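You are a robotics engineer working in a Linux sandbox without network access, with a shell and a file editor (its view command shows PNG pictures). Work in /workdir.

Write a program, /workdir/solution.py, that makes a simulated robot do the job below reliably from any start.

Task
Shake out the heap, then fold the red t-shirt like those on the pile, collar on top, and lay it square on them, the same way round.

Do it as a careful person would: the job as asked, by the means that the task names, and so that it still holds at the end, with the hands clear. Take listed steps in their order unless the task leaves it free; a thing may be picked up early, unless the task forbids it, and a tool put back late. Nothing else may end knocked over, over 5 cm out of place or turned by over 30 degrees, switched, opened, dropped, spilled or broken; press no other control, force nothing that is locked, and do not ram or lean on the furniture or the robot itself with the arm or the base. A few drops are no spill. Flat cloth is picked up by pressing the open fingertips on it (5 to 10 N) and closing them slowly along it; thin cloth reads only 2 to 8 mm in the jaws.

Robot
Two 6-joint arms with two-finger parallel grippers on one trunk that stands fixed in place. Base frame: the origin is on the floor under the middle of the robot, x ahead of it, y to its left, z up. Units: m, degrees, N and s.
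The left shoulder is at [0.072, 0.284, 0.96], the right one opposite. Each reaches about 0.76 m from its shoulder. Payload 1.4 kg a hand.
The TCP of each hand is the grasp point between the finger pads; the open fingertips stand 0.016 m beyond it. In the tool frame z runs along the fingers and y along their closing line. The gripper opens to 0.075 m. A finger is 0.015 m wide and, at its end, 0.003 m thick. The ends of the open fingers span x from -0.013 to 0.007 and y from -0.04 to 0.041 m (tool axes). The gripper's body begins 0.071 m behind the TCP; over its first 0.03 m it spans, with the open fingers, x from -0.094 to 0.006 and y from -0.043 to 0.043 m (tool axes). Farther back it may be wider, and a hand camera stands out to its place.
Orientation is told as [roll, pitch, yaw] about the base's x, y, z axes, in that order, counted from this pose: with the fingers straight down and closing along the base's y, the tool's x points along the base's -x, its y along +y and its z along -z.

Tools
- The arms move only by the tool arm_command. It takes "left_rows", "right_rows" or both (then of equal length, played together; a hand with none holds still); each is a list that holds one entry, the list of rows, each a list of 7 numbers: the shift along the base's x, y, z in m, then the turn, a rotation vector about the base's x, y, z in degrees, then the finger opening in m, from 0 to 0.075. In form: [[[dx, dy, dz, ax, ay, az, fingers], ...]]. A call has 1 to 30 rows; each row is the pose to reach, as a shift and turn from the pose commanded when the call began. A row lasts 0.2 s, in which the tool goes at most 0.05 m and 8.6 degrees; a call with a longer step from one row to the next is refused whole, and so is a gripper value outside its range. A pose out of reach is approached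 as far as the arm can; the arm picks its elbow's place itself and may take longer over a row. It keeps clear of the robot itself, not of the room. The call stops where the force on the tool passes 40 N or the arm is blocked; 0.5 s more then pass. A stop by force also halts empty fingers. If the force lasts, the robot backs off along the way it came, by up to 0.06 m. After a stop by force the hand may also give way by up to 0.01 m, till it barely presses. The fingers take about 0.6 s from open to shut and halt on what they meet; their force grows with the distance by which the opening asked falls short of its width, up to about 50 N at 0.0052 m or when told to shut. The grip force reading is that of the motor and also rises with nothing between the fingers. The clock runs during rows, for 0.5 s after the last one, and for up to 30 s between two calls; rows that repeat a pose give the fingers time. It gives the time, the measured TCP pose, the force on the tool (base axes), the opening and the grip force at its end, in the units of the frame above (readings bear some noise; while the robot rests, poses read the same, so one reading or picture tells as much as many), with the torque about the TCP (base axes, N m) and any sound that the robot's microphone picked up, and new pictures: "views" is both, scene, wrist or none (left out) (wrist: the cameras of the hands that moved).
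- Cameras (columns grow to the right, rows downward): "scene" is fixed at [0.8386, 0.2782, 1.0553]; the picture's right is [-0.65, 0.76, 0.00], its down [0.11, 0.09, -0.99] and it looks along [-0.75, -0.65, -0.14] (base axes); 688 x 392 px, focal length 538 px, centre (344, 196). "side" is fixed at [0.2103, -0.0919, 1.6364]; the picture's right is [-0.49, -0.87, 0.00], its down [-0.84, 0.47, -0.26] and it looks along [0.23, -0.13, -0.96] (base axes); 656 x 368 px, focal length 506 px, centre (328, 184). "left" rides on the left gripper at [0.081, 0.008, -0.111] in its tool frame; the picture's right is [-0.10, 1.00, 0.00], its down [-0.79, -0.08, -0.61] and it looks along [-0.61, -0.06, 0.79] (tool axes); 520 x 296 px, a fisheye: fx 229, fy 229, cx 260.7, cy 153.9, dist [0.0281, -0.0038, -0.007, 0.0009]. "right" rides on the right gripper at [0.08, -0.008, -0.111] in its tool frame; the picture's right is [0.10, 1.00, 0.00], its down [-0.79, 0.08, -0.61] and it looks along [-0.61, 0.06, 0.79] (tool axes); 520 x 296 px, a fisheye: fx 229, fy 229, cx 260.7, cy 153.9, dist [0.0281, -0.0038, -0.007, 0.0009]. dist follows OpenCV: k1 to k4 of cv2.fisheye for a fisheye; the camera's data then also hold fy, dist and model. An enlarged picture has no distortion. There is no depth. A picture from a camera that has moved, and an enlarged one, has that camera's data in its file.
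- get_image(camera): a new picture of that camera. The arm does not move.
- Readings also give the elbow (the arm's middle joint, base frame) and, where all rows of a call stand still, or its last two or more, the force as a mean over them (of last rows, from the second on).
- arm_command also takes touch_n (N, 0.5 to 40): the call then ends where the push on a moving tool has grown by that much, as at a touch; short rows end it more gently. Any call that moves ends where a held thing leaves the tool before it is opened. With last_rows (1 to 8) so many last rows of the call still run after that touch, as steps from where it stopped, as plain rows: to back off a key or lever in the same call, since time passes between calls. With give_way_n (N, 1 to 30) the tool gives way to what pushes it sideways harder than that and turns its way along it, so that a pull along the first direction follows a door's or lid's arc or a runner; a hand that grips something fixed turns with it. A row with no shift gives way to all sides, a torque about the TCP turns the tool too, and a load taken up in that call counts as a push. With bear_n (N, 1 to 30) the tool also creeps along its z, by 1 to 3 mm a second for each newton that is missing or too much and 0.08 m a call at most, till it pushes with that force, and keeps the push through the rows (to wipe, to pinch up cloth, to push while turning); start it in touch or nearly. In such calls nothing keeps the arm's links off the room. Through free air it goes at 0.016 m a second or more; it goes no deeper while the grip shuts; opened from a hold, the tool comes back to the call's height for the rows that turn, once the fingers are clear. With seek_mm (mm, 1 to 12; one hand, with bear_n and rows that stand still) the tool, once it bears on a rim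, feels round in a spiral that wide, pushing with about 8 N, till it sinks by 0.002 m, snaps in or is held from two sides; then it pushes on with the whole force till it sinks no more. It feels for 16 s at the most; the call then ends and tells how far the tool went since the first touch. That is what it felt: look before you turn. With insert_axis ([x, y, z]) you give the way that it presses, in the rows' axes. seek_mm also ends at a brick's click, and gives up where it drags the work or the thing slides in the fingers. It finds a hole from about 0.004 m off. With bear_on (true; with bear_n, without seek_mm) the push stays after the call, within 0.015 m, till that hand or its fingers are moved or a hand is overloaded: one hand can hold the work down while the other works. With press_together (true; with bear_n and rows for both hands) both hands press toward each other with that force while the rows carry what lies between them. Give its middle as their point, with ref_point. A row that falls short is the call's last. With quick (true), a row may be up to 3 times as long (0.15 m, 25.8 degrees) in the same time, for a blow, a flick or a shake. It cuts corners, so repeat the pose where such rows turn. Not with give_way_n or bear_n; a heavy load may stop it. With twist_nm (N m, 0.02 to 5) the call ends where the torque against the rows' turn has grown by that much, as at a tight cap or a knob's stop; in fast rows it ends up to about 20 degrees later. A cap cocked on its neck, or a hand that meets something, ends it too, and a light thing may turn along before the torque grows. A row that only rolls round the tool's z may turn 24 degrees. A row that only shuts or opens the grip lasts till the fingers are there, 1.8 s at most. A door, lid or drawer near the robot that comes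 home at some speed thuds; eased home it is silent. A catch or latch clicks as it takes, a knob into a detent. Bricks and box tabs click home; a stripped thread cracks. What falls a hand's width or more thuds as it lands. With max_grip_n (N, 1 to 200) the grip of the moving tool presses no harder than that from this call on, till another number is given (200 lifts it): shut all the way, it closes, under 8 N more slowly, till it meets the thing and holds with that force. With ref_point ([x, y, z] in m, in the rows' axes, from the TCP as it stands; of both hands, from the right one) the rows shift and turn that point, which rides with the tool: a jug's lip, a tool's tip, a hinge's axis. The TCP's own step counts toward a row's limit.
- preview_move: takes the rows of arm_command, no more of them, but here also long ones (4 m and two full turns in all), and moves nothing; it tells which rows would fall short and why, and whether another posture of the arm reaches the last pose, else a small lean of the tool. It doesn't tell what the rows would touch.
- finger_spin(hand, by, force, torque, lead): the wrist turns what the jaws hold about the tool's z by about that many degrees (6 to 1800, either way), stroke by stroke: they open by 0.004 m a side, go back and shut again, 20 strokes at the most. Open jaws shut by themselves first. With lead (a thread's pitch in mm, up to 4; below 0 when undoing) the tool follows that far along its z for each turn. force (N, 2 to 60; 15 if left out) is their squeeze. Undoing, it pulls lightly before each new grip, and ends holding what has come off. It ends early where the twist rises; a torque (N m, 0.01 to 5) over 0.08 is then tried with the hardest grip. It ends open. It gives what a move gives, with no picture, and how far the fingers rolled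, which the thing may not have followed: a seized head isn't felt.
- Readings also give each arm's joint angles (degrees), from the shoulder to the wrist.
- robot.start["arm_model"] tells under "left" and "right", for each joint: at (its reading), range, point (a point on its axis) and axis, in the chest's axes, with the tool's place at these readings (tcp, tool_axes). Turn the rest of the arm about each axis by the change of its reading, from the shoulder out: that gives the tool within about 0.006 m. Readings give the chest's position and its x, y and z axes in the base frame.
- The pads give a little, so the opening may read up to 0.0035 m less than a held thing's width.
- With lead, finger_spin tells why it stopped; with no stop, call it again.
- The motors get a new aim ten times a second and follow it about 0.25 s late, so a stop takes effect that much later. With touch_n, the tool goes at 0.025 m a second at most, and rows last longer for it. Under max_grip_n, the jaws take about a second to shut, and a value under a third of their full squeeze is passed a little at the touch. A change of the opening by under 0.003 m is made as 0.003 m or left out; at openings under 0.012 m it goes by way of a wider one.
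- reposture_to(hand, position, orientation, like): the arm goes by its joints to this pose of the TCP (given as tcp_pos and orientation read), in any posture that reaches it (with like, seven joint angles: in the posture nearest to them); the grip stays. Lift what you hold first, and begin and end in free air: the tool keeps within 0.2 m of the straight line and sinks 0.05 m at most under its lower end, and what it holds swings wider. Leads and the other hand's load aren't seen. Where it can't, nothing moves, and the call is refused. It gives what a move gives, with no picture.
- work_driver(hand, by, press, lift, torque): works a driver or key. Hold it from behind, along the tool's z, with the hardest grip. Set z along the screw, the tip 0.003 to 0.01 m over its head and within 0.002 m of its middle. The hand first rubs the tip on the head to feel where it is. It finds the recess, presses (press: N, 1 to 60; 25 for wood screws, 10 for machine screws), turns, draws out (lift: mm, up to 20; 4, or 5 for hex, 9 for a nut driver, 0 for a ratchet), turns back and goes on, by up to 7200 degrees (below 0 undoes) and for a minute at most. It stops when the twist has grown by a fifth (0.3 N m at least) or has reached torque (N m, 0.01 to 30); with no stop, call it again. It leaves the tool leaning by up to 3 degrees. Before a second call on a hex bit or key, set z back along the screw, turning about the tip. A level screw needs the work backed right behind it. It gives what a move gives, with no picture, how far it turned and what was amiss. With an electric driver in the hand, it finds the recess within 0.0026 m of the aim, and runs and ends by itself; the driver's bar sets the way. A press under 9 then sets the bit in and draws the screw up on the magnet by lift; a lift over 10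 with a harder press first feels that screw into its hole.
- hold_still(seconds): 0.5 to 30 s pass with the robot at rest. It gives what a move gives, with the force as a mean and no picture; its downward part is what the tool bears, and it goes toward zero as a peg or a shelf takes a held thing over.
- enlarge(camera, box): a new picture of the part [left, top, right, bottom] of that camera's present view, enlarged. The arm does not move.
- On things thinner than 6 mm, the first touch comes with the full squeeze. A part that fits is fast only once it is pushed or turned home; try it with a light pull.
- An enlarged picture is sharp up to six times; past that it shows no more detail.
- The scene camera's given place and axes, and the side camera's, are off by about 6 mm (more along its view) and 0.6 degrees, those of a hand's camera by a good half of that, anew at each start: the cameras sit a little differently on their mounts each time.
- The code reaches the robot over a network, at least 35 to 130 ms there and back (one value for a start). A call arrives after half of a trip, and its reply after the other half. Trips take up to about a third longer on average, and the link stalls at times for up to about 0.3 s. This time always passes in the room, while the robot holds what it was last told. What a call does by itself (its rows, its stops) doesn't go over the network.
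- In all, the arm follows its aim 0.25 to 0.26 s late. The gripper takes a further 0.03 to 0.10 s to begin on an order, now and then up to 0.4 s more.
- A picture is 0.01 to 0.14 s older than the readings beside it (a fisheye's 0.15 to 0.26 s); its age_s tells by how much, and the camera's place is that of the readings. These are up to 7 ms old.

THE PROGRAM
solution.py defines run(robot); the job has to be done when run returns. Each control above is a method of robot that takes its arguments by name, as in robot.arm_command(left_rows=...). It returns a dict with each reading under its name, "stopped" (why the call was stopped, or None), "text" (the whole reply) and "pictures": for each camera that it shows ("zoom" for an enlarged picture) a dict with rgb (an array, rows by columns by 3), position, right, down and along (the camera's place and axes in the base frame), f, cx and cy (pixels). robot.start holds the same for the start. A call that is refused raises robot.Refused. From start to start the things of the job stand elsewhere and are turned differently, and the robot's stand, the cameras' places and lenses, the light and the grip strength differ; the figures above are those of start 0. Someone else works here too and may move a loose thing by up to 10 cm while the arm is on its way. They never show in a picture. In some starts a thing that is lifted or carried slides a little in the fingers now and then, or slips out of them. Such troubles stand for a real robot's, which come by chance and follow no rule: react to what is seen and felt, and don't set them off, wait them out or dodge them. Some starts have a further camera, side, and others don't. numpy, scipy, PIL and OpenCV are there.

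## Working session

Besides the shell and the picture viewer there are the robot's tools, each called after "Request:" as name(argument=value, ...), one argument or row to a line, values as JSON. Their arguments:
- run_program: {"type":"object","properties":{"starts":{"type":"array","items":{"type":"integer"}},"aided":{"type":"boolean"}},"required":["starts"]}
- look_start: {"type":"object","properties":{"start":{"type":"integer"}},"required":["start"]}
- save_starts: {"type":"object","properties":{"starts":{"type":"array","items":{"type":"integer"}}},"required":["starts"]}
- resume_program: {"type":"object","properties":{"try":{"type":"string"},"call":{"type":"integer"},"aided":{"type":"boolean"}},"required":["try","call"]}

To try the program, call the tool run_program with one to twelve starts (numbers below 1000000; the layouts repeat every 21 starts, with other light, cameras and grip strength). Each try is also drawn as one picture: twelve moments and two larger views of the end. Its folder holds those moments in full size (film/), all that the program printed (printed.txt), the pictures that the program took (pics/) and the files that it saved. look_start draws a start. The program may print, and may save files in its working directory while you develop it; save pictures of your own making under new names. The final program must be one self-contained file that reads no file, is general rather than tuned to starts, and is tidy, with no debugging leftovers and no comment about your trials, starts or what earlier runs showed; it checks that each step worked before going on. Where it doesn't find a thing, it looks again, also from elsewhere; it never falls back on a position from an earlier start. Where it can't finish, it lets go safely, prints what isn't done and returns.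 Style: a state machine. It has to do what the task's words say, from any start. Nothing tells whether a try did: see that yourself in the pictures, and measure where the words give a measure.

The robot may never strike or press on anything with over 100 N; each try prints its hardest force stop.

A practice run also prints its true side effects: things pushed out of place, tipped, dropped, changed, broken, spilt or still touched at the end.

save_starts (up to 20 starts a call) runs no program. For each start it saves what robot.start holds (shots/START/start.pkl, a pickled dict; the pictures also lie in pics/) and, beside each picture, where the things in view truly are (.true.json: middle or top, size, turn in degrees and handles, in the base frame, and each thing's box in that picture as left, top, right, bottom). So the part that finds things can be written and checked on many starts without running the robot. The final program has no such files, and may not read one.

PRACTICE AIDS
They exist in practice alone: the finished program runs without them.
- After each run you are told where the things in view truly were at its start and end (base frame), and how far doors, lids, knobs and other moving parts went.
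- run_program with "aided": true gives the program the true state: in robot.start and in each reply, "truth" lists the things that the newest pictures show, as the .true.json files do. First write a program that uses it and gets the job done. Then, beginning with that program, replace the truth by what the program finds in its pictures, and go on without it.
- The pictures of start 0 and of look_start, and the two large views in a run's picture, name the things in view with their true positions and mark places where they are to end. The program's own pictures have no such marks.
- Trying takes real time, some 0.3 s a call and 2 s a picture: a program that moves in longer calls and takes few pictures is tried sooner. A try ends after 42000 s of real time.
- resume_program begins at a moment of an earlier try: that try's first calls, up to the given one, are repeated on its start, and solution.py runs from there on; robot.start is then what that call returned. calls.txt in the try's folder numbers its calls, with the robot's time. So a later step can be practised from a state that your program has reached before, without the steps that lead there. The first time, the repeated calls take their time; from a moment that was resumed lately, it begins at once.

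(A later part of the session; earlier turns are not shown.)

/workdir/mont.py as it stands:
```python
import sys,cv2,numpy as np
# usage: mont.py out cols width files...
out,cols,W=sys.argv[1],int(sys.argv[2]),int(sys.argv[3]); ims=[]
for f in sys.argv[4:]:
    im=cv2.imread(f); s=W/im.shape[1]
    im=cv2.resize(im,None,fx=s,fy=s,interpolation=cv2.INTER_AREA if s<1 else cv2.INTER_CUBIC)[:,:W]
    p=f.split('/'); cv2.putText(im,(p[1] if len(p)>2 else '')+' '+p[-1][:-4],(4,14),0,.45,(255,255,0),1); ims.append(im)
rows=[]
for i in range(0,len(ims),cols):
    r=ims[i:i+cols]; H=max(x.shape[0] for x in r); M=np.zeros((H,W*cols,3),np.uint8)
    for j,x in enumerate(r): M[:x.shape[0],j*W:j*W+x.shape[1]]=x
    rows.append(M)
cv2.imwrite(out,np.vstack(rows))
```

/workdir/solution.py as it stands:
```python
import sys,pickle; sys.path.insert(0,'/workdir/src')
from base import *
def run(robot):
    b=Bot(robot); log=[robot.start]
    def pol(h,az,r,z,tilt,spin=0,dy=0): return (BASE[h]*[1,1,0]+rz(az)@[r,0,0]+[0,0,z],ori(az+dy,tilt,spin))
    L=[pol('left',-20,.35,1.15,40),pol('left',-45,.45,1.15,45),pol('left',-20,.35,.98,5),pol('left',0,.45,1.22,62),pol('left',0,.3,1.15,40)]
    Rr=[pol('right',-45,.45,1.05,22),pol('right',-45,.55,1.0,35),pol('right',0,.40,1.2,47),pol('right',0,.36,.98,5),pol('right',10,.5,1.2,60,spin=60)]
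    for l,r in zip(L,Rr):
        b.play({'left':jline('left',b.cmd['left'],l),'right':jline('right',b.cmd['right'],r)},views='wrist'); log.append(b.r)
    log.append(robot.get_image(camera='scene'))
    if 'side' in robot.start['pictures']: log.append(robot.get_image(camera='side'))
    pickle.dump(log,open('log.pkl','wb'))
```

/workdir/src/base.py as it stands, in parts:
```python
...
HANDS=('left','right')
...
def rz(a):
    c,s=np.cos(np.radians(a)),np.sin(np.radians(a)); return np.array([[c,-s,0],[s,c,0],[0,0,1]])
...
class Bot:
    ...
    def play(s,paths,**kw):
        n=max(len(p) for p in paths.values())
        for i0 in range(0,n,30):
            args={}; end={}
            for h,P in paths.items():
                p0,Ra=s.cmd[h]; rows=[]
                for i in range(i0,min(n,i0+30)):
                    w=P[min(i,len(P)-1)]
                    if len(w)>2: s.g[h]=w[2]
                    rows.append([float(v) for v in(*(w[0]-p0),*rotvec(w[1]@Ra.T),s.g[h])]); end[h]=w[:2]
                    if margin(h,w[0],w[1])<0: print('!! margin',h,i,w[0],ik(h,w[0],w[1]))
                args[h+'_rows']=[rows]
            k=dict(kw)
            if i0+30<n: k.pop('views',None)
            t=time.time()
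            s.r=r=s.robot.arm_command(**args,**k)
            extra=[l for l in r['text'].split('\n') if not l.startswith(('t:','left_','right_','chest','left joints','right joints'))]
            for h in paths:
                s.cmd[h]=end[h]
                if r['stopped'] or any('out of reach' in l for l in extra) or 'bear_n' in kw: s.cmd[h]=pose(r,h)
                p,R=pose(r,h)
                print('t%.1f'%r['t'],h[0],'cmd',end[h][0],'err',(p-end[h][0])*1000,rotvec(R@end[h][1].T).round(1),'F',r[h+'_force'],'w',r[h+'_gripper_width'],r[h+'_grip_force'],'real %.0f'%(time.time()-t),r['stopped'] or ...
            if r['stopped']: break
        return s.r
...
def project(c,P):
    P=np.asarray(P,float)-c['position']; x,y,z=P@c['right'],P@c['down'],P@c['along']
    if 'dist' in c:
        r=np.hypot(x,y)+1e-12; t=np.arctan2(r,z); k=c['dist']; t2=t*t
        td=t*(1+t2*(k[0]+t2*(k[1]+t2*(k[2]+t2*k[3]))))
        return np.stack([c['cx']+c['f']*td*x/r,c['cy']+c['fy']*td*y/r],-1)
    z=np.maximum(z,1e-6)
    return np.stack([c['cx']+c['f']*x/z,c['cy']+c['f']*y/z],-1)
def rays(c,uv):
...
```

Request:
run_program(
  starts=[0,1,2,3,4,5,6,7,8,9,10,11],
  aided=true,
)

```text
start 0: the program ran to its end; ended at 12 s after 7 calls; force stops 0; side effects: none; picture: runs/006_start0/film.png
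truly, at the start (base frame, m): red t-shirt middle [0.406, -0.313, 0.774], its own corners (two of the hem, then the upper outer ends) [[0.34, -0.314, 0.742], [0.387, -0.317, 0.742], [0.435, -0.407, 0.741], [0.357, -0.24, 0.741]], the middle of its top edge [0.479, -0.313, 0.747], 19% lying open; cardboard flat middle [0.591, 0.096, 0.767], turned -113.0 degrees
truly, at the end (base frame, m): red t-shirt middle [0.406, -0.313, 0.774], its own corners (two of the hem, then the upper outer ends) [[0.34, -0.314, 0.742], [0.387, -0.317, 0.742], [0.435, -0.407, 0.741], [0.357, -0.24, 0.741]], the middle of its top edge [0.479, -0.313, 0.747], 19% lying open
t2.4 l cmd [0.389 0.18  1.15 ] err [-0.892  0.207 -1.8  ] [0.2 0.6 0.1] F [2.1, -1.0, 2.7] w 0.075 0.0 real 6 
t2.4 r cmd [ 0.378 -0.618  1.05 ] err [-0.098 -0.502  3.1  ] [-0.3 -0.1  0.3] F [-4.9, 5.4, -4.5] w 0.075 0.0 real 6 
t4.0 l cmd [ 0.378 -0.018  1.15 ] err [-1.098  1.998  1.3  ] [0.1 0.1 0.3] F [-3.9, 3.3, -6.3] w 0.075 0.1 real 5 
t4.0 r cmd [ 0.449 -0.689  1.   ] err [-0.309  0.109  1.7  ] [0.  0.  0.2] F [2.1, -1.2, 0.7] w 0.075 0.0 real 5 
t7.0 l cmd [0.389 0.18  0.98 ] err [ 1.108 -2.293  4.2  ] [-0.6 -0.7 -0.2] F [0.3, -0.7, 0.0] w 0.075 0.0 real 6 
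t7.0 r cmd [ 0.46 -0.3   1.2 ] err [ 3.6 -0.9 -1.5] [ 0.1 -0.2 -0.2] F [5.2, -1.4, 6.3] w 0.075 0.0 real 6 
t9.2 l cmd [0.51 0.3  1.22] err [ 1.9 -1.5 -8.4] [ 0.3  1.5 -0.4] F [-3.4, -1.1, -4.8] w 0.075 0.0 real 5 
t9.2 r cmd [ 0.42 -0.3   0.98] err [ 2.6 -0.4  3.9] [-0.  -1.2 -0.2] F [-0.2, -0.7, 1.2] w 0.075 0.1 real 5 
t12.2 l cmd [0.36 0.3  1.15] err [ 1.3 -1.1  0.5] [-0.  -0.3 -0.2] F [-0.1, -1.1, 0.0] w 0.075 0.0 real 7 
t12.2 r cmd [ 0.552 -0.213  1.2  ] err [ 1.296 -0.424 -9.5  ] [ 0.1  1.7 -0.3] F [-2.9, -2.2, -5.3] w 0.075 0.0 real 7

start 1: the program ran to its end; ended at 13 s after 7 calls; force stops 0; side effects: none; picture: runs/006_start1/film.png
truly, at the start (base frame, m): red t-shirt middle [0.344, -0.327, 0.774], its own corners (two of the hem, then the upper outer ends) [[0.41, -0.326, 0.742], [0.363, -0.323, 0.742], [0.315, -0.233, 0.741], [0.393, -0.4, 0.741]], the middle of its top edge [0.271, -0.327, 0.747], 19% lying open; cardboard flat middle [0.528, 0.086, 0.767], turned -66.0 degrees
truly, at the end (base frame, m): red t-shirt middle [0.344, -0.327, 0.774], its own corners (two of the hem, then the upper outer ends) [[0.41, -0.326, 0.742], [0.363, -0.323, 0.742], [0.315, -0.233, 0.741], [0.393, -0.4, 0.741]], the middle of its top edge [0.271, -0.327, 0.747], 19% lying open
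t2.6 l cmd [0.389 0.18  1.15 ] err [ 0.408  0.607 -3.3  ] [0.2 0.8 0. ] F [0.2, 0.6, 0.1] w 0.075 0.0 real 6 
t2.6 r cmd [ 0.378 -0.618  1.05 ] err [0.702 1.698 2.8  ] [-0.3 -0.3  0.2] F [2.4, -1.7, 1.3] w 0.075 0.0 real 6 
t4.2 l cmd [ 0.378 -0.018  1.15 ] err [-3.398  1.698  0.3  ] [-0.   0.2 -0. ] F [-0.4, 2.6, -1.7] w 0.075 0.0 real 4 
t4.2 r cmd [ 0.449 -0.689  1.   ] err [-0.809  0.009  6.8  ] [-0.6 -0.4  0.1] F [1.2, -1.2, 0.7] w 0.075 0.1 real 4 
t7.2 l cmd [0.389 0.18  0.98 ] err [ 1.008 -0.393  3.8  ] [-0.1 -1.  -0.2] F [0.0, -0.8, 1.0] w 0.075 0.0 real 6 
t7.2 r cmd [ 0.46 -0.3   1.2 ] err [ 3.3 -1.2 -2.1] [ 0.1 -0.  -0.3] F [4.1, -0.8, 4.6] w 0.075 0.0 real 6 
t9.6 l cmd [0.51 0.3  1.22] err [ 0.7 -1.2 -5.7] [ 0.   1.  -0.1] F [4.5, 0.2, 4.2] w 0.075 0.0 real 6 
t9.6 r cmd [ 0.42 -0.3   0.98] err [-0.7 -0.4  2.8] [ 0.1 -0.7 -0.2] F [0.5, -0.3, 1.3] w 0.075 0.0 real 6 
t12.6 l cmd [0.36 0.3  1.15] err [ 2.1 -0.7  1. ] [ 0.1 -0.5 -0.2] F [1.5, -1.3, 2.3] w 0.075 0.0 real 6 
t12.6 r cmd [ 0.552 -0.213  1.2  ] err [  2.796  -0.324 -10.5  ] [0.1 1.5 0. ] F [-3.4, -0.3, -5.4] w 0.075 0.1 real 6

start 2: the program ran to its end; ended at 13 s after 7 calls; force stops 0; side effects: none; picture: runs/006_start2/film.png
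truly, at the start (base frame, m): red t-shirt middle [0.344, -0.377, 0.774], its own corners (two of the hem, then the upper outer ends) [[0.41, -0.376, 0.742], [0.363, -0.373, 0.742], [0.315, -0.283, 0.741], [0.393, -0.45, 0.741]], the middle of its top edge [0.271, -0.377, 0.747], 19% lying open; cardboard flat middle [0.493, 0.007, 0.767], turned -101.0 degrees
truly, at the end (base frame, m): red t-shirt middle [0.344, -0.377, 0.774], its own corners (two of the hem, then the upper outer ends) [[0.41, -0.376, 0.742], [0.363, -0.373, 0.742], [0.315, -0.283, 0.741], [0.393, -0.45, 0.741]], the middle of its top edge [0.271, -0.377, 0.747], 19% lying open
t2.8 l cmd [0.389 0.18  1.15 ] err [-3.592  0.307 -7.5  ] [ 0.6  1.1 -0.1] F [0.7, 0.5, -1.4] w 0.0749 0.0 real 6 
t2.8 r cmd [ 0.378 -0.618  1.05 ] err [2.502 1.798 3.3  ] [-0.4 -0.5 -0.1] F [-7.3, 7.0, -6.1] w 0.0749 0.1 real 6 
t4.4 l cmd [ 0.378 -0.018  1.15 ] err [-1.798  5.698  3.4  ] [-0.  -0.   0.3] F [-3.9, 4.4, -6.1] w 0.0749 0.0 real 4 
t4.4 r cmd [ 0.449 -0.689  1.   ] err [-1.109  2.309  6.6  ] [-0.2 -0.4  0. ] F [-2.9, 3.1, -1.1] w 0.0749 0.1 real 4 
t7.4 l cmd [0.389 0.18  0.98 ] err [4.608 1.107 4.4  ] [-0.3 -1.1  0. ] F [0.8, 0.8, 1.9] w 0.0749 0.1 real 7 
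t7.4 r cmd [ 0.46 -0.3   1.2 ] err [ 3.6  2.3 -2.7] [ 0.2  0.4 -0.3] F [-2.0, -0.7, -4.8] w 0.0749 0.0 real 7 
t9.6 l cmd [0.51 0.3  1.22] err [ 4.3 -1.1 -6.8] [-0.   1.2 -0.2] F [5.1, -0.2, 4.7] w 0.0749 0.2 real 5 
t9.6 r cmd [ 0.42 -0.3   0.98] err [0.4 0.4 1.5] [-0.3 -0.7 -0.1] F [2.2, 1.0, 0.8] w 0.0749 0.0 real 5 
t12.7 l cmd [0.36 0.3  1.15] err [ 1.9  0.3 -0.2] [ 0.  -0.2  0. ] F [1.7, -0.8, 1.7] w 0.0749 0.0 real 7 
t12.7 r cmd [ 0.552 -0.213  1.2  ] err [ 3.196 -1.224 -8.8  ] [ 0.   1.6 -0.3] F [-2.6, -0.7, -3.1] w 0.0749 0.0 real 7

start 3: the program ran to its end; ended at 13 s after 7 calls; force stops 0; side effects: none; picture: runs/006_start3/film.png
truly, at the start (base frame, m): red t-shirt middle [0.344, -0.377, 0.774], its own corners (two of the hem, then the upper outer ends) [[0.41, -0.376, 0.742], [0.363, -0.373, 0.742], [0.315, -0.283, 0.741], [0.393, -0.45, 0.741]], the middle of its top edge [0.271, -0.377, 0.747], 19% lying open; cardboard flat middle [0.524, -0.006, 0.767], turned -72.0 degrees
truly, at the end (base frame, m): red t-shirt middle [0.344, -0.377, 0.774], its own corners (two of the hem, then the upper outer ends) [[0.41, -0.376, 0.742], [0.363, -0.373, 0.742], [0.315, -0.283, 0.741], [0.393, -0.45, 0.741]], the middle of its top edge [0.271, -0.377, 0.747], 19% lying open
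t2.2 l cmd [0.389 0.18  1.15 ] err [ 0.308 -1.493 -0.3  ] [0.1 0.4 0.1] F [1.0, -0.8, -0.4] w 0.0749 0.0 real 6 
t2.2 r cmd [ 0.378 -0.618  1.05 ] err [-1.498 -0.202  3.2  ] [-0.3  0.1  0.1] F [-6.0, 6.9, -6.0] w 0.0749 0.2 real 6 
t4.1 l cmd [ 0.378 -0.018  1.15 ] err [-3.098  3.698 -1.2  ] [0.2 0.3 0.1] F [-1.3, 0.2, -1.5] w 0.0749 0.2 real 5 
t4.1 r cmd [ 0.449 -0.689  1.   ] err [-1.509  1.109  7.8  ] [-0.5 -0.1  0.3] F [-6.4, 6.6, -3.0] w 0.0749 0.1 real 5 
t7.2 l cmd [0.389 0.18  0.98 ] err [ 2.108 -0.493  2.1  ] [ 0.  -0.8 -0.1] F [-0.6, -1.0, 1.2] w 0.0749 0.0 real 6 
t7.2 r cmd [ 0.46 -0.3   1.2 ] err [ 3.4 -1.8 -1.9] [ 0.1 -0.1  0.1] F [-3.0, -0.7, -4.3] w 0.0749 0.1 real 6 
t9.4 l cmd [0.51 0.3  1.22] err [ 1.2 -2.6 -5.8] [-0.1  1.  -0.3] F [-2.5, -0.9, -5.9] w 0.0749 0.0 real 5 
t9.4 r cmd [ 0.42 -0.3   0.98] err [ 1.4 -0.3  4.7] [ 0.  -1.   0.1] F [0.9, -0.4, 1.1] w 0.0749 0.1 real 5 
t12.4 l cmd [0.36 0.3  1.15] err [ 3.   0.1 -0.8] [ 0.1 -0.4 -0.1] F [2.0, -1.0, 2.3] w 0.0749 0.1 real 6 
t12.4 r cmd [ 0.552 -0.213  1.2  ] err [ 2.496  1.476 -9.2  ] [ 0.1  1.2 -0.1] F [-3.2, -1.3, -4.3] w 0.0749 0.1 real 6

start 4: the program ran to its end; ended at 13 s after 7 calls; force stops 0; side effects: none; picture: runs/006_start4/film.png
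truly, at the start (base frame, m): red t-shirt middle [0.456, -0.313, 0.774], its own corners (two of the hem, then the upper outer ends) [[0.39, -0.314, 0.742], [0.437, -0.317, 0.742], [0.485, -0.407, 0.741], [0.407, -0.24, 0.741]], the middle of its top edge [0.529, -0.313, 0.747], 19% lying open
truly, at the end (base frame, m): red t-shirt middle [0.456, -0.313, 0.774], its own corners (two of the hem, then the upper outer ends) [[0.39, -0.314, 0.742], [0.437, -0.317, 0.742], [0.485, -0.407, 0.741], [0.407, -0.24, 0.741]], the middle of its top edge [0.529, -0.313, 0.747], 19% lying open
t2.4 l cmd [0.389 0.18  1.15 ] err [ 1.108  1.607 -1.5  ] [0.1 0.4 0.4] F [0.7, -1.7, 0.1] w 0.0749 0.1 real 5 
t2.4 r cmd [ 0.378 -0.618  1.05 ] err [-1.098 -0.202  3.3  ] [-0.5 -0.2  0.5] F [0.5, -1.6, 2.1] w 0.0749 0.1 real 5 
t4.0 l cmd [ 0.378 -0.018  1.15 ] err [-1.898  4.198  1.7  ] [0.1 0.1 0.2] F [-4.0, 4.4, -6.1] w 0.0749 0.0 real 5 
t4.0 r cmd [ 0.449 -0.689  1.   ] err [-1.709 -2.291  7.   ] [-0.3 -0.   0.1] F [-4.2, 4.5, -2.2] w 0.0749 0.0 real 5 
t7.1 l cmd [0.389 0.18  0.98 ] err [-1.192  0.707  2.3  ] [ 0.  -0.5 -0.2] F [-0.6, 0.2, -0.4] w 0.0749 0.0 real 6 
t7.1 r cmd [ 0.46 -0.3   1.2 ] err [ 1.4 -1.  -0.6] [ 0.1 -0.  -0.2] F [-0.3, 0.1, -0.5] w 0.0749 0.0 real 6 
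t9.3 l cmd [0.51 0.3  1.22] err [ 0.6 -1.5 -8. ] [ 0.1  1.4 -0.3] F [-0.1, 0.6, -1.8] w 0.0749 0.0 real 6 
t9.3 r cmd [ 0.42 -0.3   0.98] err [ 2.5 -1.5  2.6] [-0.  -1.  -0.1] F [1.7, -0.8, 0.7] w 0.0749 0.1 real 6 
t12.4 l cmd [0.36 0.3  1.15] err [ 5.8 -0.3  0.4] [ 0.2 -0.4 -0.2] F [2.5, 1.3, 2.2] w 0.0749 0.1 real 7 
t12.4 r cmd [ 0.552 -0.213  1.2  ] err [  2.396  -1.624 -11.6  ] [-0.4  1.7 -0.1] F [0.6, 0.0, -1.6] w 0.0749 0.1 real 7

start 5: the program ran to its end; ended at 12 s after 7 calls; force stops 0; side effects: none; picture: runs/006_start5/film.png
truly, at the start (base frame, m): red t-shirt middle [0.406, -0.313, 0.774], its own corners (two of the hem, then the upper outer ends) [[0.34, -0.314, 0.742], [0.387, -0.317, 0.742], [0.435, -0.407, 0.741], [0.357, -0.241, 0.741]], the middle of its top edge [0.479, -0.313, 0.747], 19% lying open; cardboard flat middle [0.61, 0.062, 0.767], turned -76.0 degrees
truly, at the end (base frame, m): red t-shirt middle [0.406, -0.313, 0.774], its own corners (two of the hem, then the upper outer ends) [[0.34, -0.314, 0.742], [0.387, -0.317, 0.742], [0.435, -0.407, 0.741], [0.357, -0.241, 0.741]], the middle of its top edge [0.479, -0.313, 0.747], 19% lying open
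t2.1 l cmd [0.389 0.18  1.15 ] err [-2.392 -2.693 -4.3  ] [0.2 0.6 0.1] F [4.3, -1.9, 4.3] w 0.0749 0.1 real 5 
t2.1 r cmd [ 0.378 -0.618  1.05 ] err [-2.598  1.698  3.4  ] [-0.5 -0.1  0.4] F [1.2, -2.5, 2.4] w 0.0749 0.0 real 5 
t3.7 l cmd [ 0.378 -0.018  1.15 ] err [-4.698  1.698 -0.2  ] [0.  0.4 0.2] F [-3.7, 4.1, -6.3] w 0.0749 0.0 real 4 
t3.7 r cmd [ 0.449 -0.689  1.   ] err [-3.309  1.809  5.7  ] [-0.1  0.1  0.1] F [-3.4, 3.7, -1.9] w 0.0749 0.1 real 4 
t6.8 l cmd [0.389 0.18  0.98 ] err [ 3.208 -0.093  3.5  ] [-0.2 -0.9  0.2] F [0.2, -1.4, 2.0] w 0.0749 0.0 real 7 
t6.8 r cmd [ 0.46 -0.3   1.2 ] err [ 3.2 -0.5 -4.7] [0.1 0.5 0.1] F [3.9, -0.8, 2.7] w 0.0749 0.0 real 7 
t9.0 l cmd [0.51 0.3  1.22] err [ 0.4 -2.2 -8.5] [ 0.1  1.3 -0. ] F [-1.2, -0.6, -2.2] w 0.0749 0.2 real 5 
t9.0 r cmd [ 0.42 -0.3   0.98] err [-1.4 -1.3  5.6] [ 0.2 -0.8 -0.1] F [0.0, 0.0, 0.7] w 0.0749 0.0 real 5 
t12.0 l cmd [0.36 0.3  1.15] err [3.  0.4 0.1] [-0.2 -0.5  0.3] F [1.1, 0.5, 1.5] w 0.0749 0.0 real 6 
t12.0 r cmd [ 0.552 -0.213  1.2  ] err [  1.296  -2.224 -10.8  ] [-0.1  1.4 -0.2] F [0.4, 0.9, -0.7] w 0.0749 0.1 real 6

start 6: the program ran to its end; ended at 13 s after 7 calls; force stops 0; side effects: none; picture: runs/006_start6/film.png
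truly, at the start (base frame, m): red t-shirt middle [0.406, -0.363, 0.774], its own corners (two of the hem, then the upper outer ends) [[0.34, -0.364, 0.742], [0.387, -0.367, 0.742], [0.435, -0.457, 0.741], [0.357, -0.29, 0.741]], the middle of its top edge [0.479, -0.363, 0.747], 19% lying open; cardboard flat middle [0.51, 0.041, 0.767], turned -60.0 degrees
truly, at the end (base frame, m): red t-shirt middle [0.406, -0.363, 0.774], its own corners (two of the hem, then the upper outer ends) [[0.34, -0.364, 0.742], [0.387, -0.367, 0.742], [0.435, -0.457, 0.741], [0.357, -0.29, 0.741]], the middle of its top edge [0.479, -0.363, 0.747], 19% lying open
t2.3 l cmd [0.389 0.18  1.15 ] err [-1.092  0.907 -4.4  ] [ 0.1  0.7 -0.2] F [-0.9, 0.8, -2.6] w 0.0749 0.1 real 5 
t2.3 r cmd [ 0.378 -0.618  1.05 ] err [-0.298  0.798  2.9  ] [-0.3 -0.1  0.5] F [-5.8, 6.1, -5.1] w 0.0749 0.1 real 5 
t4.0 l cmd [ 0.378 -0.018  1.15 ] err [-3.398  3.098  0.8  ] [-0.1  0.3 -0.1] F [-2.9, 4.0, -4.2] w 0.0749 0.1 real 4 
t4.0 r cmd [ 0.449 -0.689  1.   ] err [-0.409 -0.591  9.6  ] [-0.2 -0.3  0.2] F [-1.3, 1.2, 0.4] w 0.0749 0.0 real 4 
t7.0 l cmd [0.389 0.18  0.98 ] err [1.108 1.207 4.7  ] [-0.  -0.9  0.1] F [0.5, -0.1, 0.4] w 0.0749 0.0 real 6 
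t7.0 r cmd [ 0.46 -0.3   1.2 ] err [ 5.5  0.5 -2.4] [0.1 0.  0.2] F [4.6, 0.1, 5.6] w 0.0749 0.1 real 6 
t9.2 l cmd [0.51 0.3  1.22] err [ 1.   0.2 -7.4] [-0.2  1.4  0.2] F [-1.5, -0.4, -2.9] w 0.0749 0.1 real 5 
t9.2 r cmd [ 0.42 -0.3   0.98] err [ 1.7 -1.1  4.1] [-0.1 -0.7 -0. ] F [1.5, 0.2, 1.6] w 0.0749 0.1 real 5 
t12.3 l cmd [0.36 0.3  1.15] err [ 2.8  1.2 -0.2] [ 0.2 -0.8  0.1] F [2.0, -0.1, 1.9] w 0.0749 0.1 real 6 
t12.3 r cmd [ 0.552 -0.213  1.2  ] err [  1.496  -1.224 -11.4  ] [-0.1  1.6  0.1] F [-1.1, -0.4, -3.5] w 0.0749 0.0 real 6

start 7: the program ran to its end; ended at 12 s after 7 calls; force stops 0; side effects: none; picture: runs/006_start7/film.png
truly, at the start (base frame, m): red t-shirt middle [0.306, -0.363, 0.774], its own corners (two of the hem, then the upper outer ends) [[0.24, -0.364, 0.742], [0.287, -0.367, 0.742], [0.335, -0.457, 0.741], [0.257, -0.29, 0.741]], the middle of its top edge [0.379, -0.363, 0.747], 19% lying open; cardboard flat middle [0.421, 0.017, 0.767], turned -108.0 degrees
truly, at the end (base frame, m): red t-shirt middle [0.306, -0.363, 0.774], its own corners (two of the hem, then the upper outer ends) [[0.24, -0.364, 0.742], [0.287, -0.367, 0.742], [0.335, -0.457, 0.741], [0.257, -0.29, 0.741]], the middle of its top edge [0.379, -0.363, 0.747], 19% lying open
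t2.0 l cmd [0.389 0.18  1.15 ] err [-0.492 -0.193 -5.3  ] [0.5 1.3 0.1] F [-0.6, 0.1, -0.9] w 0.0749 0.1 real 5 
t2.0 r cmd [ 0.378 -0.618  1.05 ] err [0.202 0.098 2.7  ] [-0.4 -0.4  0.5] F [-5.5, 5.8, -5.5] w 0.0749 0.1 real 5 
t3.7 l cmd [ 0.378 -0.018  1.15 ] err [-2.598  3.198 -1.   ] [0.3 0.2 0.3] F [-3.3, 3.0, -3.8] w 0.0749 0.0 real 4 
t3.7 r cmd [ 0.449 -0.689  1.   ] err [-0.409  0.709  6.8  ] [-0.3 -0.3  0.1] F [-1.7, 1.7, 0.1] w 0.0749 0.1 real 4 
t6.8 l cmd [0.389 0.18  0.98 ] err [ 1.708 -0.793  4.5  ] [-0.3 -0.8 -0.1] F [-1.0, 1.1, 0.3] w 0.0749 0.0 real 6 
t6.8 r cmd [ 0.46 -0.3   1.2 ] err [ 2.6 -2.2 -1.5] [ 0.2 -0.1 -0.4] F [2.5, -0.4, 5.3] w 0.0749 0.1 real 6 
t9.0 l cmd [0.51 0.3  1.22] err [ 1.7 -1.5 -5. ] [ 0.1  1.1 -0.3] F [0.4, -0.8, 1.0] w 0.0749 0.0 real 5 
t9.0 r cmd [ 0.42 -0.3   0.98] err [-1.3 -1.4  2.4] [ 0.1 -0.4 -0.1] F [-3.7, -0.3, -1.6] w 0.0749 0.0 real 5 
t12.1 l cmd [0.36 0.3  1.15] err [ 2.9 -0.5  2.3] [ 0.2 -0.4 -0.1] F [1.7, -0.3, 2.4] w 0.0749 0.0 real 6 
t12.1 r cmd [ 0.552 -0.213  1.2  ] err [  1.296  -0.824 -11.3  ] [ 0.   1.6 -0.3] F [-3.4, -1.8, -4.8] w 0.0749 0.2 real 6

start 8: the program ran to its end; ended at 12 s after 7 calls; force stops 0; side effects: none; picture: runs/006_start8/film.png
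truly, at the start (base frame, m): red t-shirt middle [0.294, -0.327, 0.774], its own corners (two of the hem, then the upper outer ends) [[0.36, -0.326, 0.742], [0.313, -0.323, 0.742], [0.265, -0.233, 0.741], [0.343, -0.4, 0.741]], the middle of its top edge [0.221, -0.327, 0.747], 19% lying open; cardboard flat middle [0.456, 0.084, 0.767], turned -67.0 degrees; folded yellow t-shirt middle [0.401, -0.653, 0.771], turned -110.0 degrees; folded blue t-shirt middle [0.396, -0.657, 0.75], turned -112.0 degrees
truly, at the end (base frame, m): red t-shirt middle [0.294, -0.327, 0.774], its own corners (two of the hem, then the upper outer ends) [[0.36, -0.326, 0.742], [0.313, -0.323, 0.742], [0.265, -0.233, 0.741], [0.343, -0.4, 0.741]], the middle of its top edge [0.221, -0.327, 0.747], 19% lying open
t2.1 l cmd [0.389 0.18  1.15 ] err [-0.792  0.807 -3.4  ] [0.2 0.7 0.5] F [1.8, -0.6, 1.4] w 0.0751 0.0 real 5 
t2.1 r cmd [ 0.378 -0.618  1.05 ] err [-1.798  1.798  2.3  ] [-0.2  0.5  0.3] F [-5.7, 5.6, -4.6] w 0.0751 0.0 real 5 
t3.7 l cmd [ 0.378 -0.018  1.15 ] err [-2.598  0.898 -2.5  ] [0.1 0.2 0.1] F [-4.8, 5.0, -6.1] w 0.0751 0.0 real 4 
t3.7 r cmd [ 0.449 -0.689  1.   ] err [-3.509  1.409  5.9  ] [-0.3  0.2  0.2] F [-2.9, 2.6, -0.5] w 0.0751 0.1 real 4 
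t6.7 l cmd [0.389 0.18  0.98 ] err [ 3.008 -0.293  4.7  ] [-0.4 -1.2 -0. ] F [-0.1, -0.6, 1.2] w 0.0751 0.0 real 6 
t6.7 r cmd [ 0.46 -0.3   1.2 ] err [ 3.5 -0.9 -4.3] [-0.2  0.2 -0. ] F [-1.1, -0.1, -4.3] w 0.0751 0.0 real 6 
t8.9 l cmd [0.51 0.3  1.22] err [ 4.3 -1.3 -8.4] [ 0.3  1.  -0.2] F [4.9, 0.0, 4.1] w 0.0751 0.1 real 5 
t8.9 r cmd [ 0.42 -0.3   0.98] err [ 1.7 -1.   3. ] [-0.1 -1.1  0.2] F [-0.1, 0.2, 1.9] w 0.0751 0.0 real 5 
t11.9 l cmd [0.36 0.3  1.15] err [ 0.3 -0.8 -1.2] [ 0.  -0.1  0.1] F [-0.3, 1.0, -1.0] w 0.0751 0.0 real 7 
t11.9 r cmd [ 0.552 -0.213  1.2  ] err [ -1.104   0.976 -11.6  ] [0.  1.7 0.1] F [1.0, -0.9, -1.4] w 0.0751 0.1 real 7

start 9: the program ran to its end; ended at 12 s after 7 calls; force stops 0; side effects: none; picture: runs/006_start9/film.png
truly, at the start (base frame, m): red t-shirt middle [0.344, -0.327, 0.774], its own corners (two of the hem, then the upper outer ends) [[0.41, -0.326, 0.742], [0.363, -0.323, 0.742], [0.315, -0.233, 0.741], [0.393, -0.4, 0.741]], the middle of its top edge [0.271, -0.327, 0.747], 19% lying open; cardboard flat middle [0.526, 0.038, 0.767], turned -81.0 degrees
truly, at the end (base frame, m): red t-shirt middle [0.344, -0.327, 0.774], its own corners (two of the hem, then the upper outer ends) [[0.41, -0.326, 0.742], [0.363, -0.323, 0.742], [0.315, -0.233, 0.741], [0.393, -0.4, 0.741]], the middle of its top edge [0.271, -0.327, 0.747], 19% lying open
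t2.4 l cmd [0.389 0.18  1.15 ] err [ 0.308  0.307 -7.2  ] [ 0.2  1.  -0.1] F [1.2, 0.1, 0.6] w 0.0751 0.0 real 6 
t2.4 r cmd [ 0.378 -0.618  1.05 ] err [-1.398  0.898  1.4  ] [-0.6 -0.3  0. ] F [-6.2, 6.3, -5.1] w 0.0751 0.0 real 6 
t4.0 l cmd [ 0.378 -0.018  1.15 ] err [-1.398  2.198 -1.   ] [0.1 0.2 0. ] F [0.3, 1.2, 0.0] w 0.0751 0.1 real 4 
t4.0 r cmd [ 0.449 -0.689  1.   ] err [-1.309  1.209  5.6  ] [-0.4 -0.5  0.1] F [1.7, -1.5, 2.2] w 0.0751 0.1 real 4 
t6.9 l cmd [0.389 0.18  0.98 ] err [-0.092  1.507  1.6  ] [ 0.  -0.9  0.1] F [-0.3, 0.2, 0.9] w 0.0751 0.0 real 7 
t6.9 r cmd [ 0.46 -0.3   1.2 ] err [ 4.9 -0.3 -4.6] [ 0.1  0.4 -0.1] F [4.5, -0.3, 5.7] w 0.0751 0.0 real 7 
t9.3 l cmd [0.51 0.3  1.22] err [ 1.6 -1.  -1.6] [-0.2  0.6  0.1] F [-0.3, -0.2, -1.9] w 0.0751 0.0 real 5 
t9.3 r cmd [ 0.42 -0.3   0.98] err [ 1.3 -0.6  3.5] [ 0.  -1.1  0.1] F [-1.4, -0.4, -0.8] w 0.0751 0.0 real 5 
t12.3 l cmd [0.36 0.3  1.15] err [2.6 0.2 2.9] [ 0.1 -0.3  0.1] F [0.4, 0.2, 1.1] w 0.0751 0.0 real 6 
t12.3 r cmd [ 0.552 -0.213  1.2  ] err [ 0.996 -2.024 -8.   ] [ 0.2  1.2 -0.2] F [2.9, -0.1, 2.1] w 0.0751 0.2 real 6

start 10: the program ran to its end; ended at 12 s after 7 calls; force stops 0; side effects: none; picture: runs/006_start10/film.png
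truly, at the start (base frame, m): red t-shirt middle [0.444, -0.327, 0.774], its own corners (two of the hem, then the upper outer ends) [[0.51, -0.326, 0.742], [0.463, -0.323, 0.742], [0.415, -0.233, 0.741], [0.493, -0.4, 0.741]], the middle of its top edge [0.371, -0.327, 0.747], 19% lying open
truly, at the end (base frame, m): red t-shirt middle [0.444, -0.327, 0.774], its own corners (two of the hem, then the upper outer ends) [[0.51, -0.326, 0.742], [0.463, -0.323, 0.742], [0.415, -0.233, 0.741], [0.493, -0.4, 0.741]], the middle of its top edge [0.371, -0.327, 0.747], 19% lying open
t2.0 l cmd [0.389 0.18  1.15 ] err [-0.092  3.207 -6.2  ] [0.4 0.8 0.3] F [-0.4, 0.6, -2.7] w 0.075 0.1 real 5 
t2.0 r cmd [ 0.378 -0.618  1.05 ] err [-2.798  1.698  5.3  ] [-0.3 -0.   0.4] F [-6.2, 7.2, -4.3] w 0.075 0.0 real 5 
t3.6 l cmd [ 0.378 -0.018  1.15 ] err [-0.598  0.698  1.7  ] [-0.   0.2  0.1] F [-4.3, 4.9, -6.4] w 0.075 0.1 real 4 
t3.6 r cmd [ 0.449 -0.689  1.   ] err [-2.809  0.109  2.5  ] [-0.4 -0.2  0.2] F [4.9, -4.9, 3.1] w 0.075 0.1 real 4 
t6.6 l cmd [0.389 0.18  0.98 ] err [ 2.208 -1.793  3.6  ] [-0.3 -1.1  0. ] F [1.6, -1.2, 0.9] w 0.075 0.1 real 6 
t6.6 r cmd [ 0.46 -0.3   1.2 ] err [ 4.2 -2.8 -2.5] [0.  0.2 0. ] F [-0.6, 0.0, -1.6] w 0.075 0.1 real 6 
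t8.9 l cmd [0.51 0.3  1.22] err [  1.2  -1.1 -11.8] [ 0.1  1.2 -0.1] F [-2.4, -0.6, -4.7] w 0.075 0.1 real 6 
t8.9 r cmd [ 0.42 -0.3   0.98] err [-1.8 -1.5  6.7] [ 0.1 -0.9  0. ] F [0.2, -0.6, 0.8] w 0.075 0.0 real 6 
t11.9 l cmd [0.36 0.3  1.15] err [ 2.5 -1.8  0.2] [ 0.2 -0.3 -0.1] F [1.2, -0.1, 2.4] w 0.075 0.0 real 6 
t11.9 r cmd [ 0.552 -0.213  1.2  ] err [  2.796  -2.624 -11.4  ] [-0.3  1.7 -0. ] F [-1.0, -0.5, -2.7] w 0.075 0.0 real 6

start 11: the program ran to its end; ended at 13 s after 7 calls; force stops 0; side effects: none; picture: runs/006_start11/film.png
truly, at the start (base frame, m): red t-shirt middle [0.406, -0.313, 0.774], its own corners (two of the hem, then the upper outer ends) [[0.34, -0.314, 0.742], [0.387, -0.317, 0.742], [0.435, -0.407, 0.741], [0.357, -0.241, 0.741]], the middle of its top edge [0.479, -0.313, 0.747], 19% lying open; cardboard flat middle [0.533, 0.119, 0.767], turned -116.0 degrees
truly, at the end (base frame, m): red t-shirt middle [0.406, -0.313, 0.774], its own corners (two of the hem, then the upper outer ends) [[0.34, -0.314, 0.742], [0.387, -0.317, 0.742], [0.435, -0.407, 0.741], [0.357, -0.241, 0.741]], the middle of its top edge [0.479, -0.313, 0.747], 19% lying open
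t2.3 l cmd [0.389 0.18  1.15 ] err [ 0.308 -4.093 -3.5  ] [-0.2  0.4 -0.2] F [1.9, -1.7, 2.9] w 0.075 0.2 real 6 
t2.3 r cmd [ 0.378 -0.618  1.05 ] err [0.502 2.198 1.8  ] [-0.2 -0.2  0.5] F [4.0, -2.9, 2.6] w 0.075 0.0 real 6 
t4.1 l cmd [ 0.378 -0.018  1.15 ] err [ 1.202  1.998 -1.2  ] [0.  0.4 0.2] F [-3.3, 4.9, -6.8] w 0.075 0.0 real 4 
t4.1 r cmd [ 0.449 -0.689  1.   ] err [-2.209  4.009  5.3  ] [0.  0.1 0.3] F [-4.0, 3.4, -2.0] w 0.075 0.0 real 4 
t7.2 l cmd [0.389 0.18  0.98 ] err [2.608 0.107 4.9  ] [-0.  -1.2  0. ] F [0.7, -1.1, 1.9] w 0.075 0.1 real 6 
t7.2 r cmd [ 0.46 -0.3   1.2 ] err [ 2.2 -1.4 -2.4] [ 0.2  0.7 -0.1] F [-3.2, -2.0, -6.3] w 0.075 0.0 real 6 
t9.4 l cmd [0.51 0.3  1.22] err [ 1.6 -5.3 -7.9] [ 0.   1.2 -0.2] F [-3.2, -1.4, -5.1] w 0.075 0.1 real 5 
t9.4 r cmd [ 0.42 -0.3   0.98] err [ 0.4 -1.4  4.2] [-0.1 -0.5 -0.1] F [-3.1, -1.0, -0.7] w 0.075 0.1 real 5 
t12.4 l cmd [0.36 0.3  1.15] err [ 3.6 -2.2 -0.7] [-0.  -0.4 -0.2] F [1.7, 0.4, 1.8] w 0.075 0.2 real 6 
t12.4 r cmd [ 0.552 -0.213  1.2  ] err [ 0.996  1.276 -9.1  ] [-0.   1.3 -0.3] F [4.7, 0.4, 3.1] w 0.075 0.1 real 6
```

```bash
cd /workdir; cat runs/006_start0/printed.txt | cut -c1-200; stat -c '%y %n' runs/006*/log.pkl runs/006*/solution.py| cut -c12-19,36-
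```

```text
t2.4 l cmd [0.389 0.18  1.15 ] err [-0.892  0.207 -1.8  ] [0.2 0.6 0.1] F [2.1, -1.0, 2.7] w 0.075 0.0 real 6 
t2.4 r cmd [ 0.378 -0.618  1.05 ] err [-0.098 -0.502  3.1  ] [-0.3 -0.1  0.3] F [-4.9, 5.4, -4.5] w 0.075 0.0 real 6 
t4.0 l cmd [ 0.378 -0.018  1.15 ] err [-1.098  1.998  1.3  ] [0.1 0.1 0.3] F [-3.9, 3.3, -6.3] w 0.075 0.1 real 5 
t4.0 r cmd [ 0.449 -0.689  1.   ] err [-0.309  0.109  1.7  ] [0.  0.  0.2] F [2.1, -1.2, 0.7] w 0.075 0.0 real 5 
t7.0 l cmd [0.389 0.18  0.98 ] err [ 1.108 -2.293  4.2  ] [-0.6 -0.7 -0.2] F [0.3, -0.7, 0.0] w 0.075 0.0 real 6 
t7.0 r cmd [ 0.46 -0.3   1.2 ] err [ 3.6 -0.9 -1.5] [ 0.1 -0.2 -0.2] F [5.2, -1.4, 6.3] w 0.075 0.0 real 6 
t9.2 l cmd [0.51 0.3  1.22] err [ 1.9 -1.5 -8.4] [ 0.3  1.5 -0.4] F [-3.4, -1.1, -4.8] w 0.075 0.0 real 5 
t9.2 r cmd [ 0.42 -0.3   0.98] err [ 2.6 -0.4  3.9] [-0.  -1.2 -0.2] F [-0.2, -0.7, 1.2] w 0.075 0.1 real 5 
t12.2 l cmd [0.36 0.3  1.15] err [ 1.3 -1.1  0.5] [-0.  -0.3 -0.2] F [-0.1, -1.1, 0.0] w 0.075 0.0 real 7 
t12.2 r cmd [ 0.552 -0.213  1.2  ] err [ 1.296 -0.424 -9.5  ] [ 0.1  1.7 -0.3] F [-2.9, -2.2, -5.3] w 0.075 0.0 real 7 
13:52:28 runs/006_start0/log.pkl
13:52:27 runs/006_start1/log.pkl
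13:52:27 runs/006_start10/log.pkl
13:52:50 runs/006_start11/log.pkl
13:52:50 runs/006_start2/log.pkl
13:52:28 runs/006_start3/log.pkl
13:52:26 runs/006_start4/log.pkl
13:52:49 runs/006_start5/log.pkl
13:52:50 runs/006_start6/log.pkl
13:52:26 runs/006_start7/log.pkl
13:52:50 runs/006_start8/log.pkl
13:52:51 runs/006_start9/log.pkl
13:51:56 runs/006_start0/solution.py
13:51:56 runs/006_start1/solution.py
13:51:57 runs/006_start10/solution.py
13:52:19 runs/006_start11/solution.py
13:52:18 runs/006_start2/solution.py
13:51:57 runs/006_start3/solution.py
13:51:55 runs/006_start4/solution.py
13:52:21 runs/006_start5/solution.py
13:52:20 runs/006_start6/solution.py
13:51:56 runs/006_start7/solution.py
13:52:20 runs/006_start8/solution.py
13:52:20 runs/006_start9/solution.py
```

```bash
cd /workdir
python3 - <<'EOF'
import re
s=open('src/base.py').read()
s=s.replace("print('!! margin'","log('!! margin'").replace("print('t%.1f'","log('t%.1f'").replace("HANDS=(","def log(*a):\n    with open('log.txt','a') as f: print(*a,file=f)\nHANDS=(",1).replace("(p-end[h][0])*1000","((p-end[h][0])*1000).round()")
open('src/base.py','w').write(s)
EOF
python3 - <<'EOF'
import sys,pickle; sys.path.insert(0,'/workdir/src')
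from base import *
def boxpts(t,z):
    s=t['size']; return np.array([[*(np.array(t['centre'])+rz(t['yaw'])@[a*s[0]/2,b*s[1]/2,0])[:2],z] for a,b in[(1,1),(1,-1),(-1,-1),(-1,1)]])
for s in range(12):
    L=pickle.load(open(f'runs/006_start{s}/log.pkl','rb')); T={}
    for r in L:
        for t in r.get('truth',[]): T[t['name']]=t
    y=T['folded yellow t-shirt']; c=np.array(y['centre']); near=c+rz(y['yaw'])@[0,-.1145,0]; far=2*c-near
    f=lambda p:np.hypot(p[0]-.06,p[1]+.3)
    print(s,list(T)[1:] if len(T)!=4 else '',c,y['yaw'],'r near/c/far %.2f %.2f %.2f'%(f(near),f(c),f(far)),'az %.0f'%np.degrees(np.arctan2(near[1]+.3,near[0]-.06)),'tray',T['cardboard flat']['centre'][:2],'ymin %.2f'%boxpts(T['cardboard flat'],0)[:,1].min())
    if s==3:
        ims=[]
        for r in L[1:6]:
            for h in HANDS:
                c=r['pictures'][h]; im=cv2.resize(c['rgb'][...,::-1],None,fx=1.3,fy=1.3)
                for t in T.values():
                    if 'size' in t:
                        P=boxpts(t,t['foot_top_z'][1]); P=np.vstack([np.linspace(P[i],P[(i+1)%4],10) for i in range(4)])
                        cv2.polylines(im,[((project(c,P)+.5)*1.3-.5).round().astype(np.int32)],True,(0,255,0),1)
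                ims.append(im)
        cv2.imwrite('view/a.jpg',np.vstack([np.hstack(ims[i:i+2]) for i in range(0,10,2)]))
EOF
```

```text
0  [ 0.468 -0.65   0.771] -88.0 r near/c/far 0.46 0.54 0.63 az -50 tray [0.591, 0.096] ymin -0.06
1  [ 0.466 -0.735  0.771] -70.0 r near/c/far 0.56 0.60 0.65 az -58 tray [0.528, 0.086] ymin -0.07
2  [ 0.556 -0.815  0.771] -121.0 r near/c/far 0.61 0.72 0.83 az -49 tray [0.493, 0.007] ymin -0.14
3  [ 0.557 -0.794  0.771] -63.0 r near/c/far 0.67 0.70 0.74 az -54 tray [0.524, -0.006] ymin -0.16
4  [ 0.556 -0.779  0.771] -70.0 r near/c/far 0.65 0.69 0.75 az -53 tray [0.662, 0.085] ymin -0.07
5  [ 0.502 -0.759  0.771] -62.0 r near/c/far 0.62 0.64 0.68 az -56 tray [0.61, 0.062] ymin -0.09
6  [ 0.523 -0.758  0.771] -73.0 r near/c/far 0.61 0.65 0.71 az -54 tray [0.51, 0.041] ymin -0.12
7  [ 0.463 -0.747  0.771] -101.0 r near/c/far 0.51 0.60 0.70 az -56 tray [0.421, 0.017] ymin -0.14
8  [ 0.401 -0.653  0.771] -110.0 r near/c/far 0.39 0.49 0.60 az -53 tray [0.456, 0.084] ymin -0.07
9  [ 0.624 -0.702  0.771] -114.0 r near/c/far 0.58 0.69 0.81 az -38 tray [0.526, 0.038] ymin -0.11
10  [ 0.553 -0.8    0.771] -97.0 r near/c/far 0.62 0.70 0.80 az -52 tray [0.657, 0.076] ymin -0.09
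11  [ 0.682 -0.698  0.771] -86.0 r near/c/far 0.65 0.74 0.83 az -39 tray [0.533, 0.119] ymin -0.04
```

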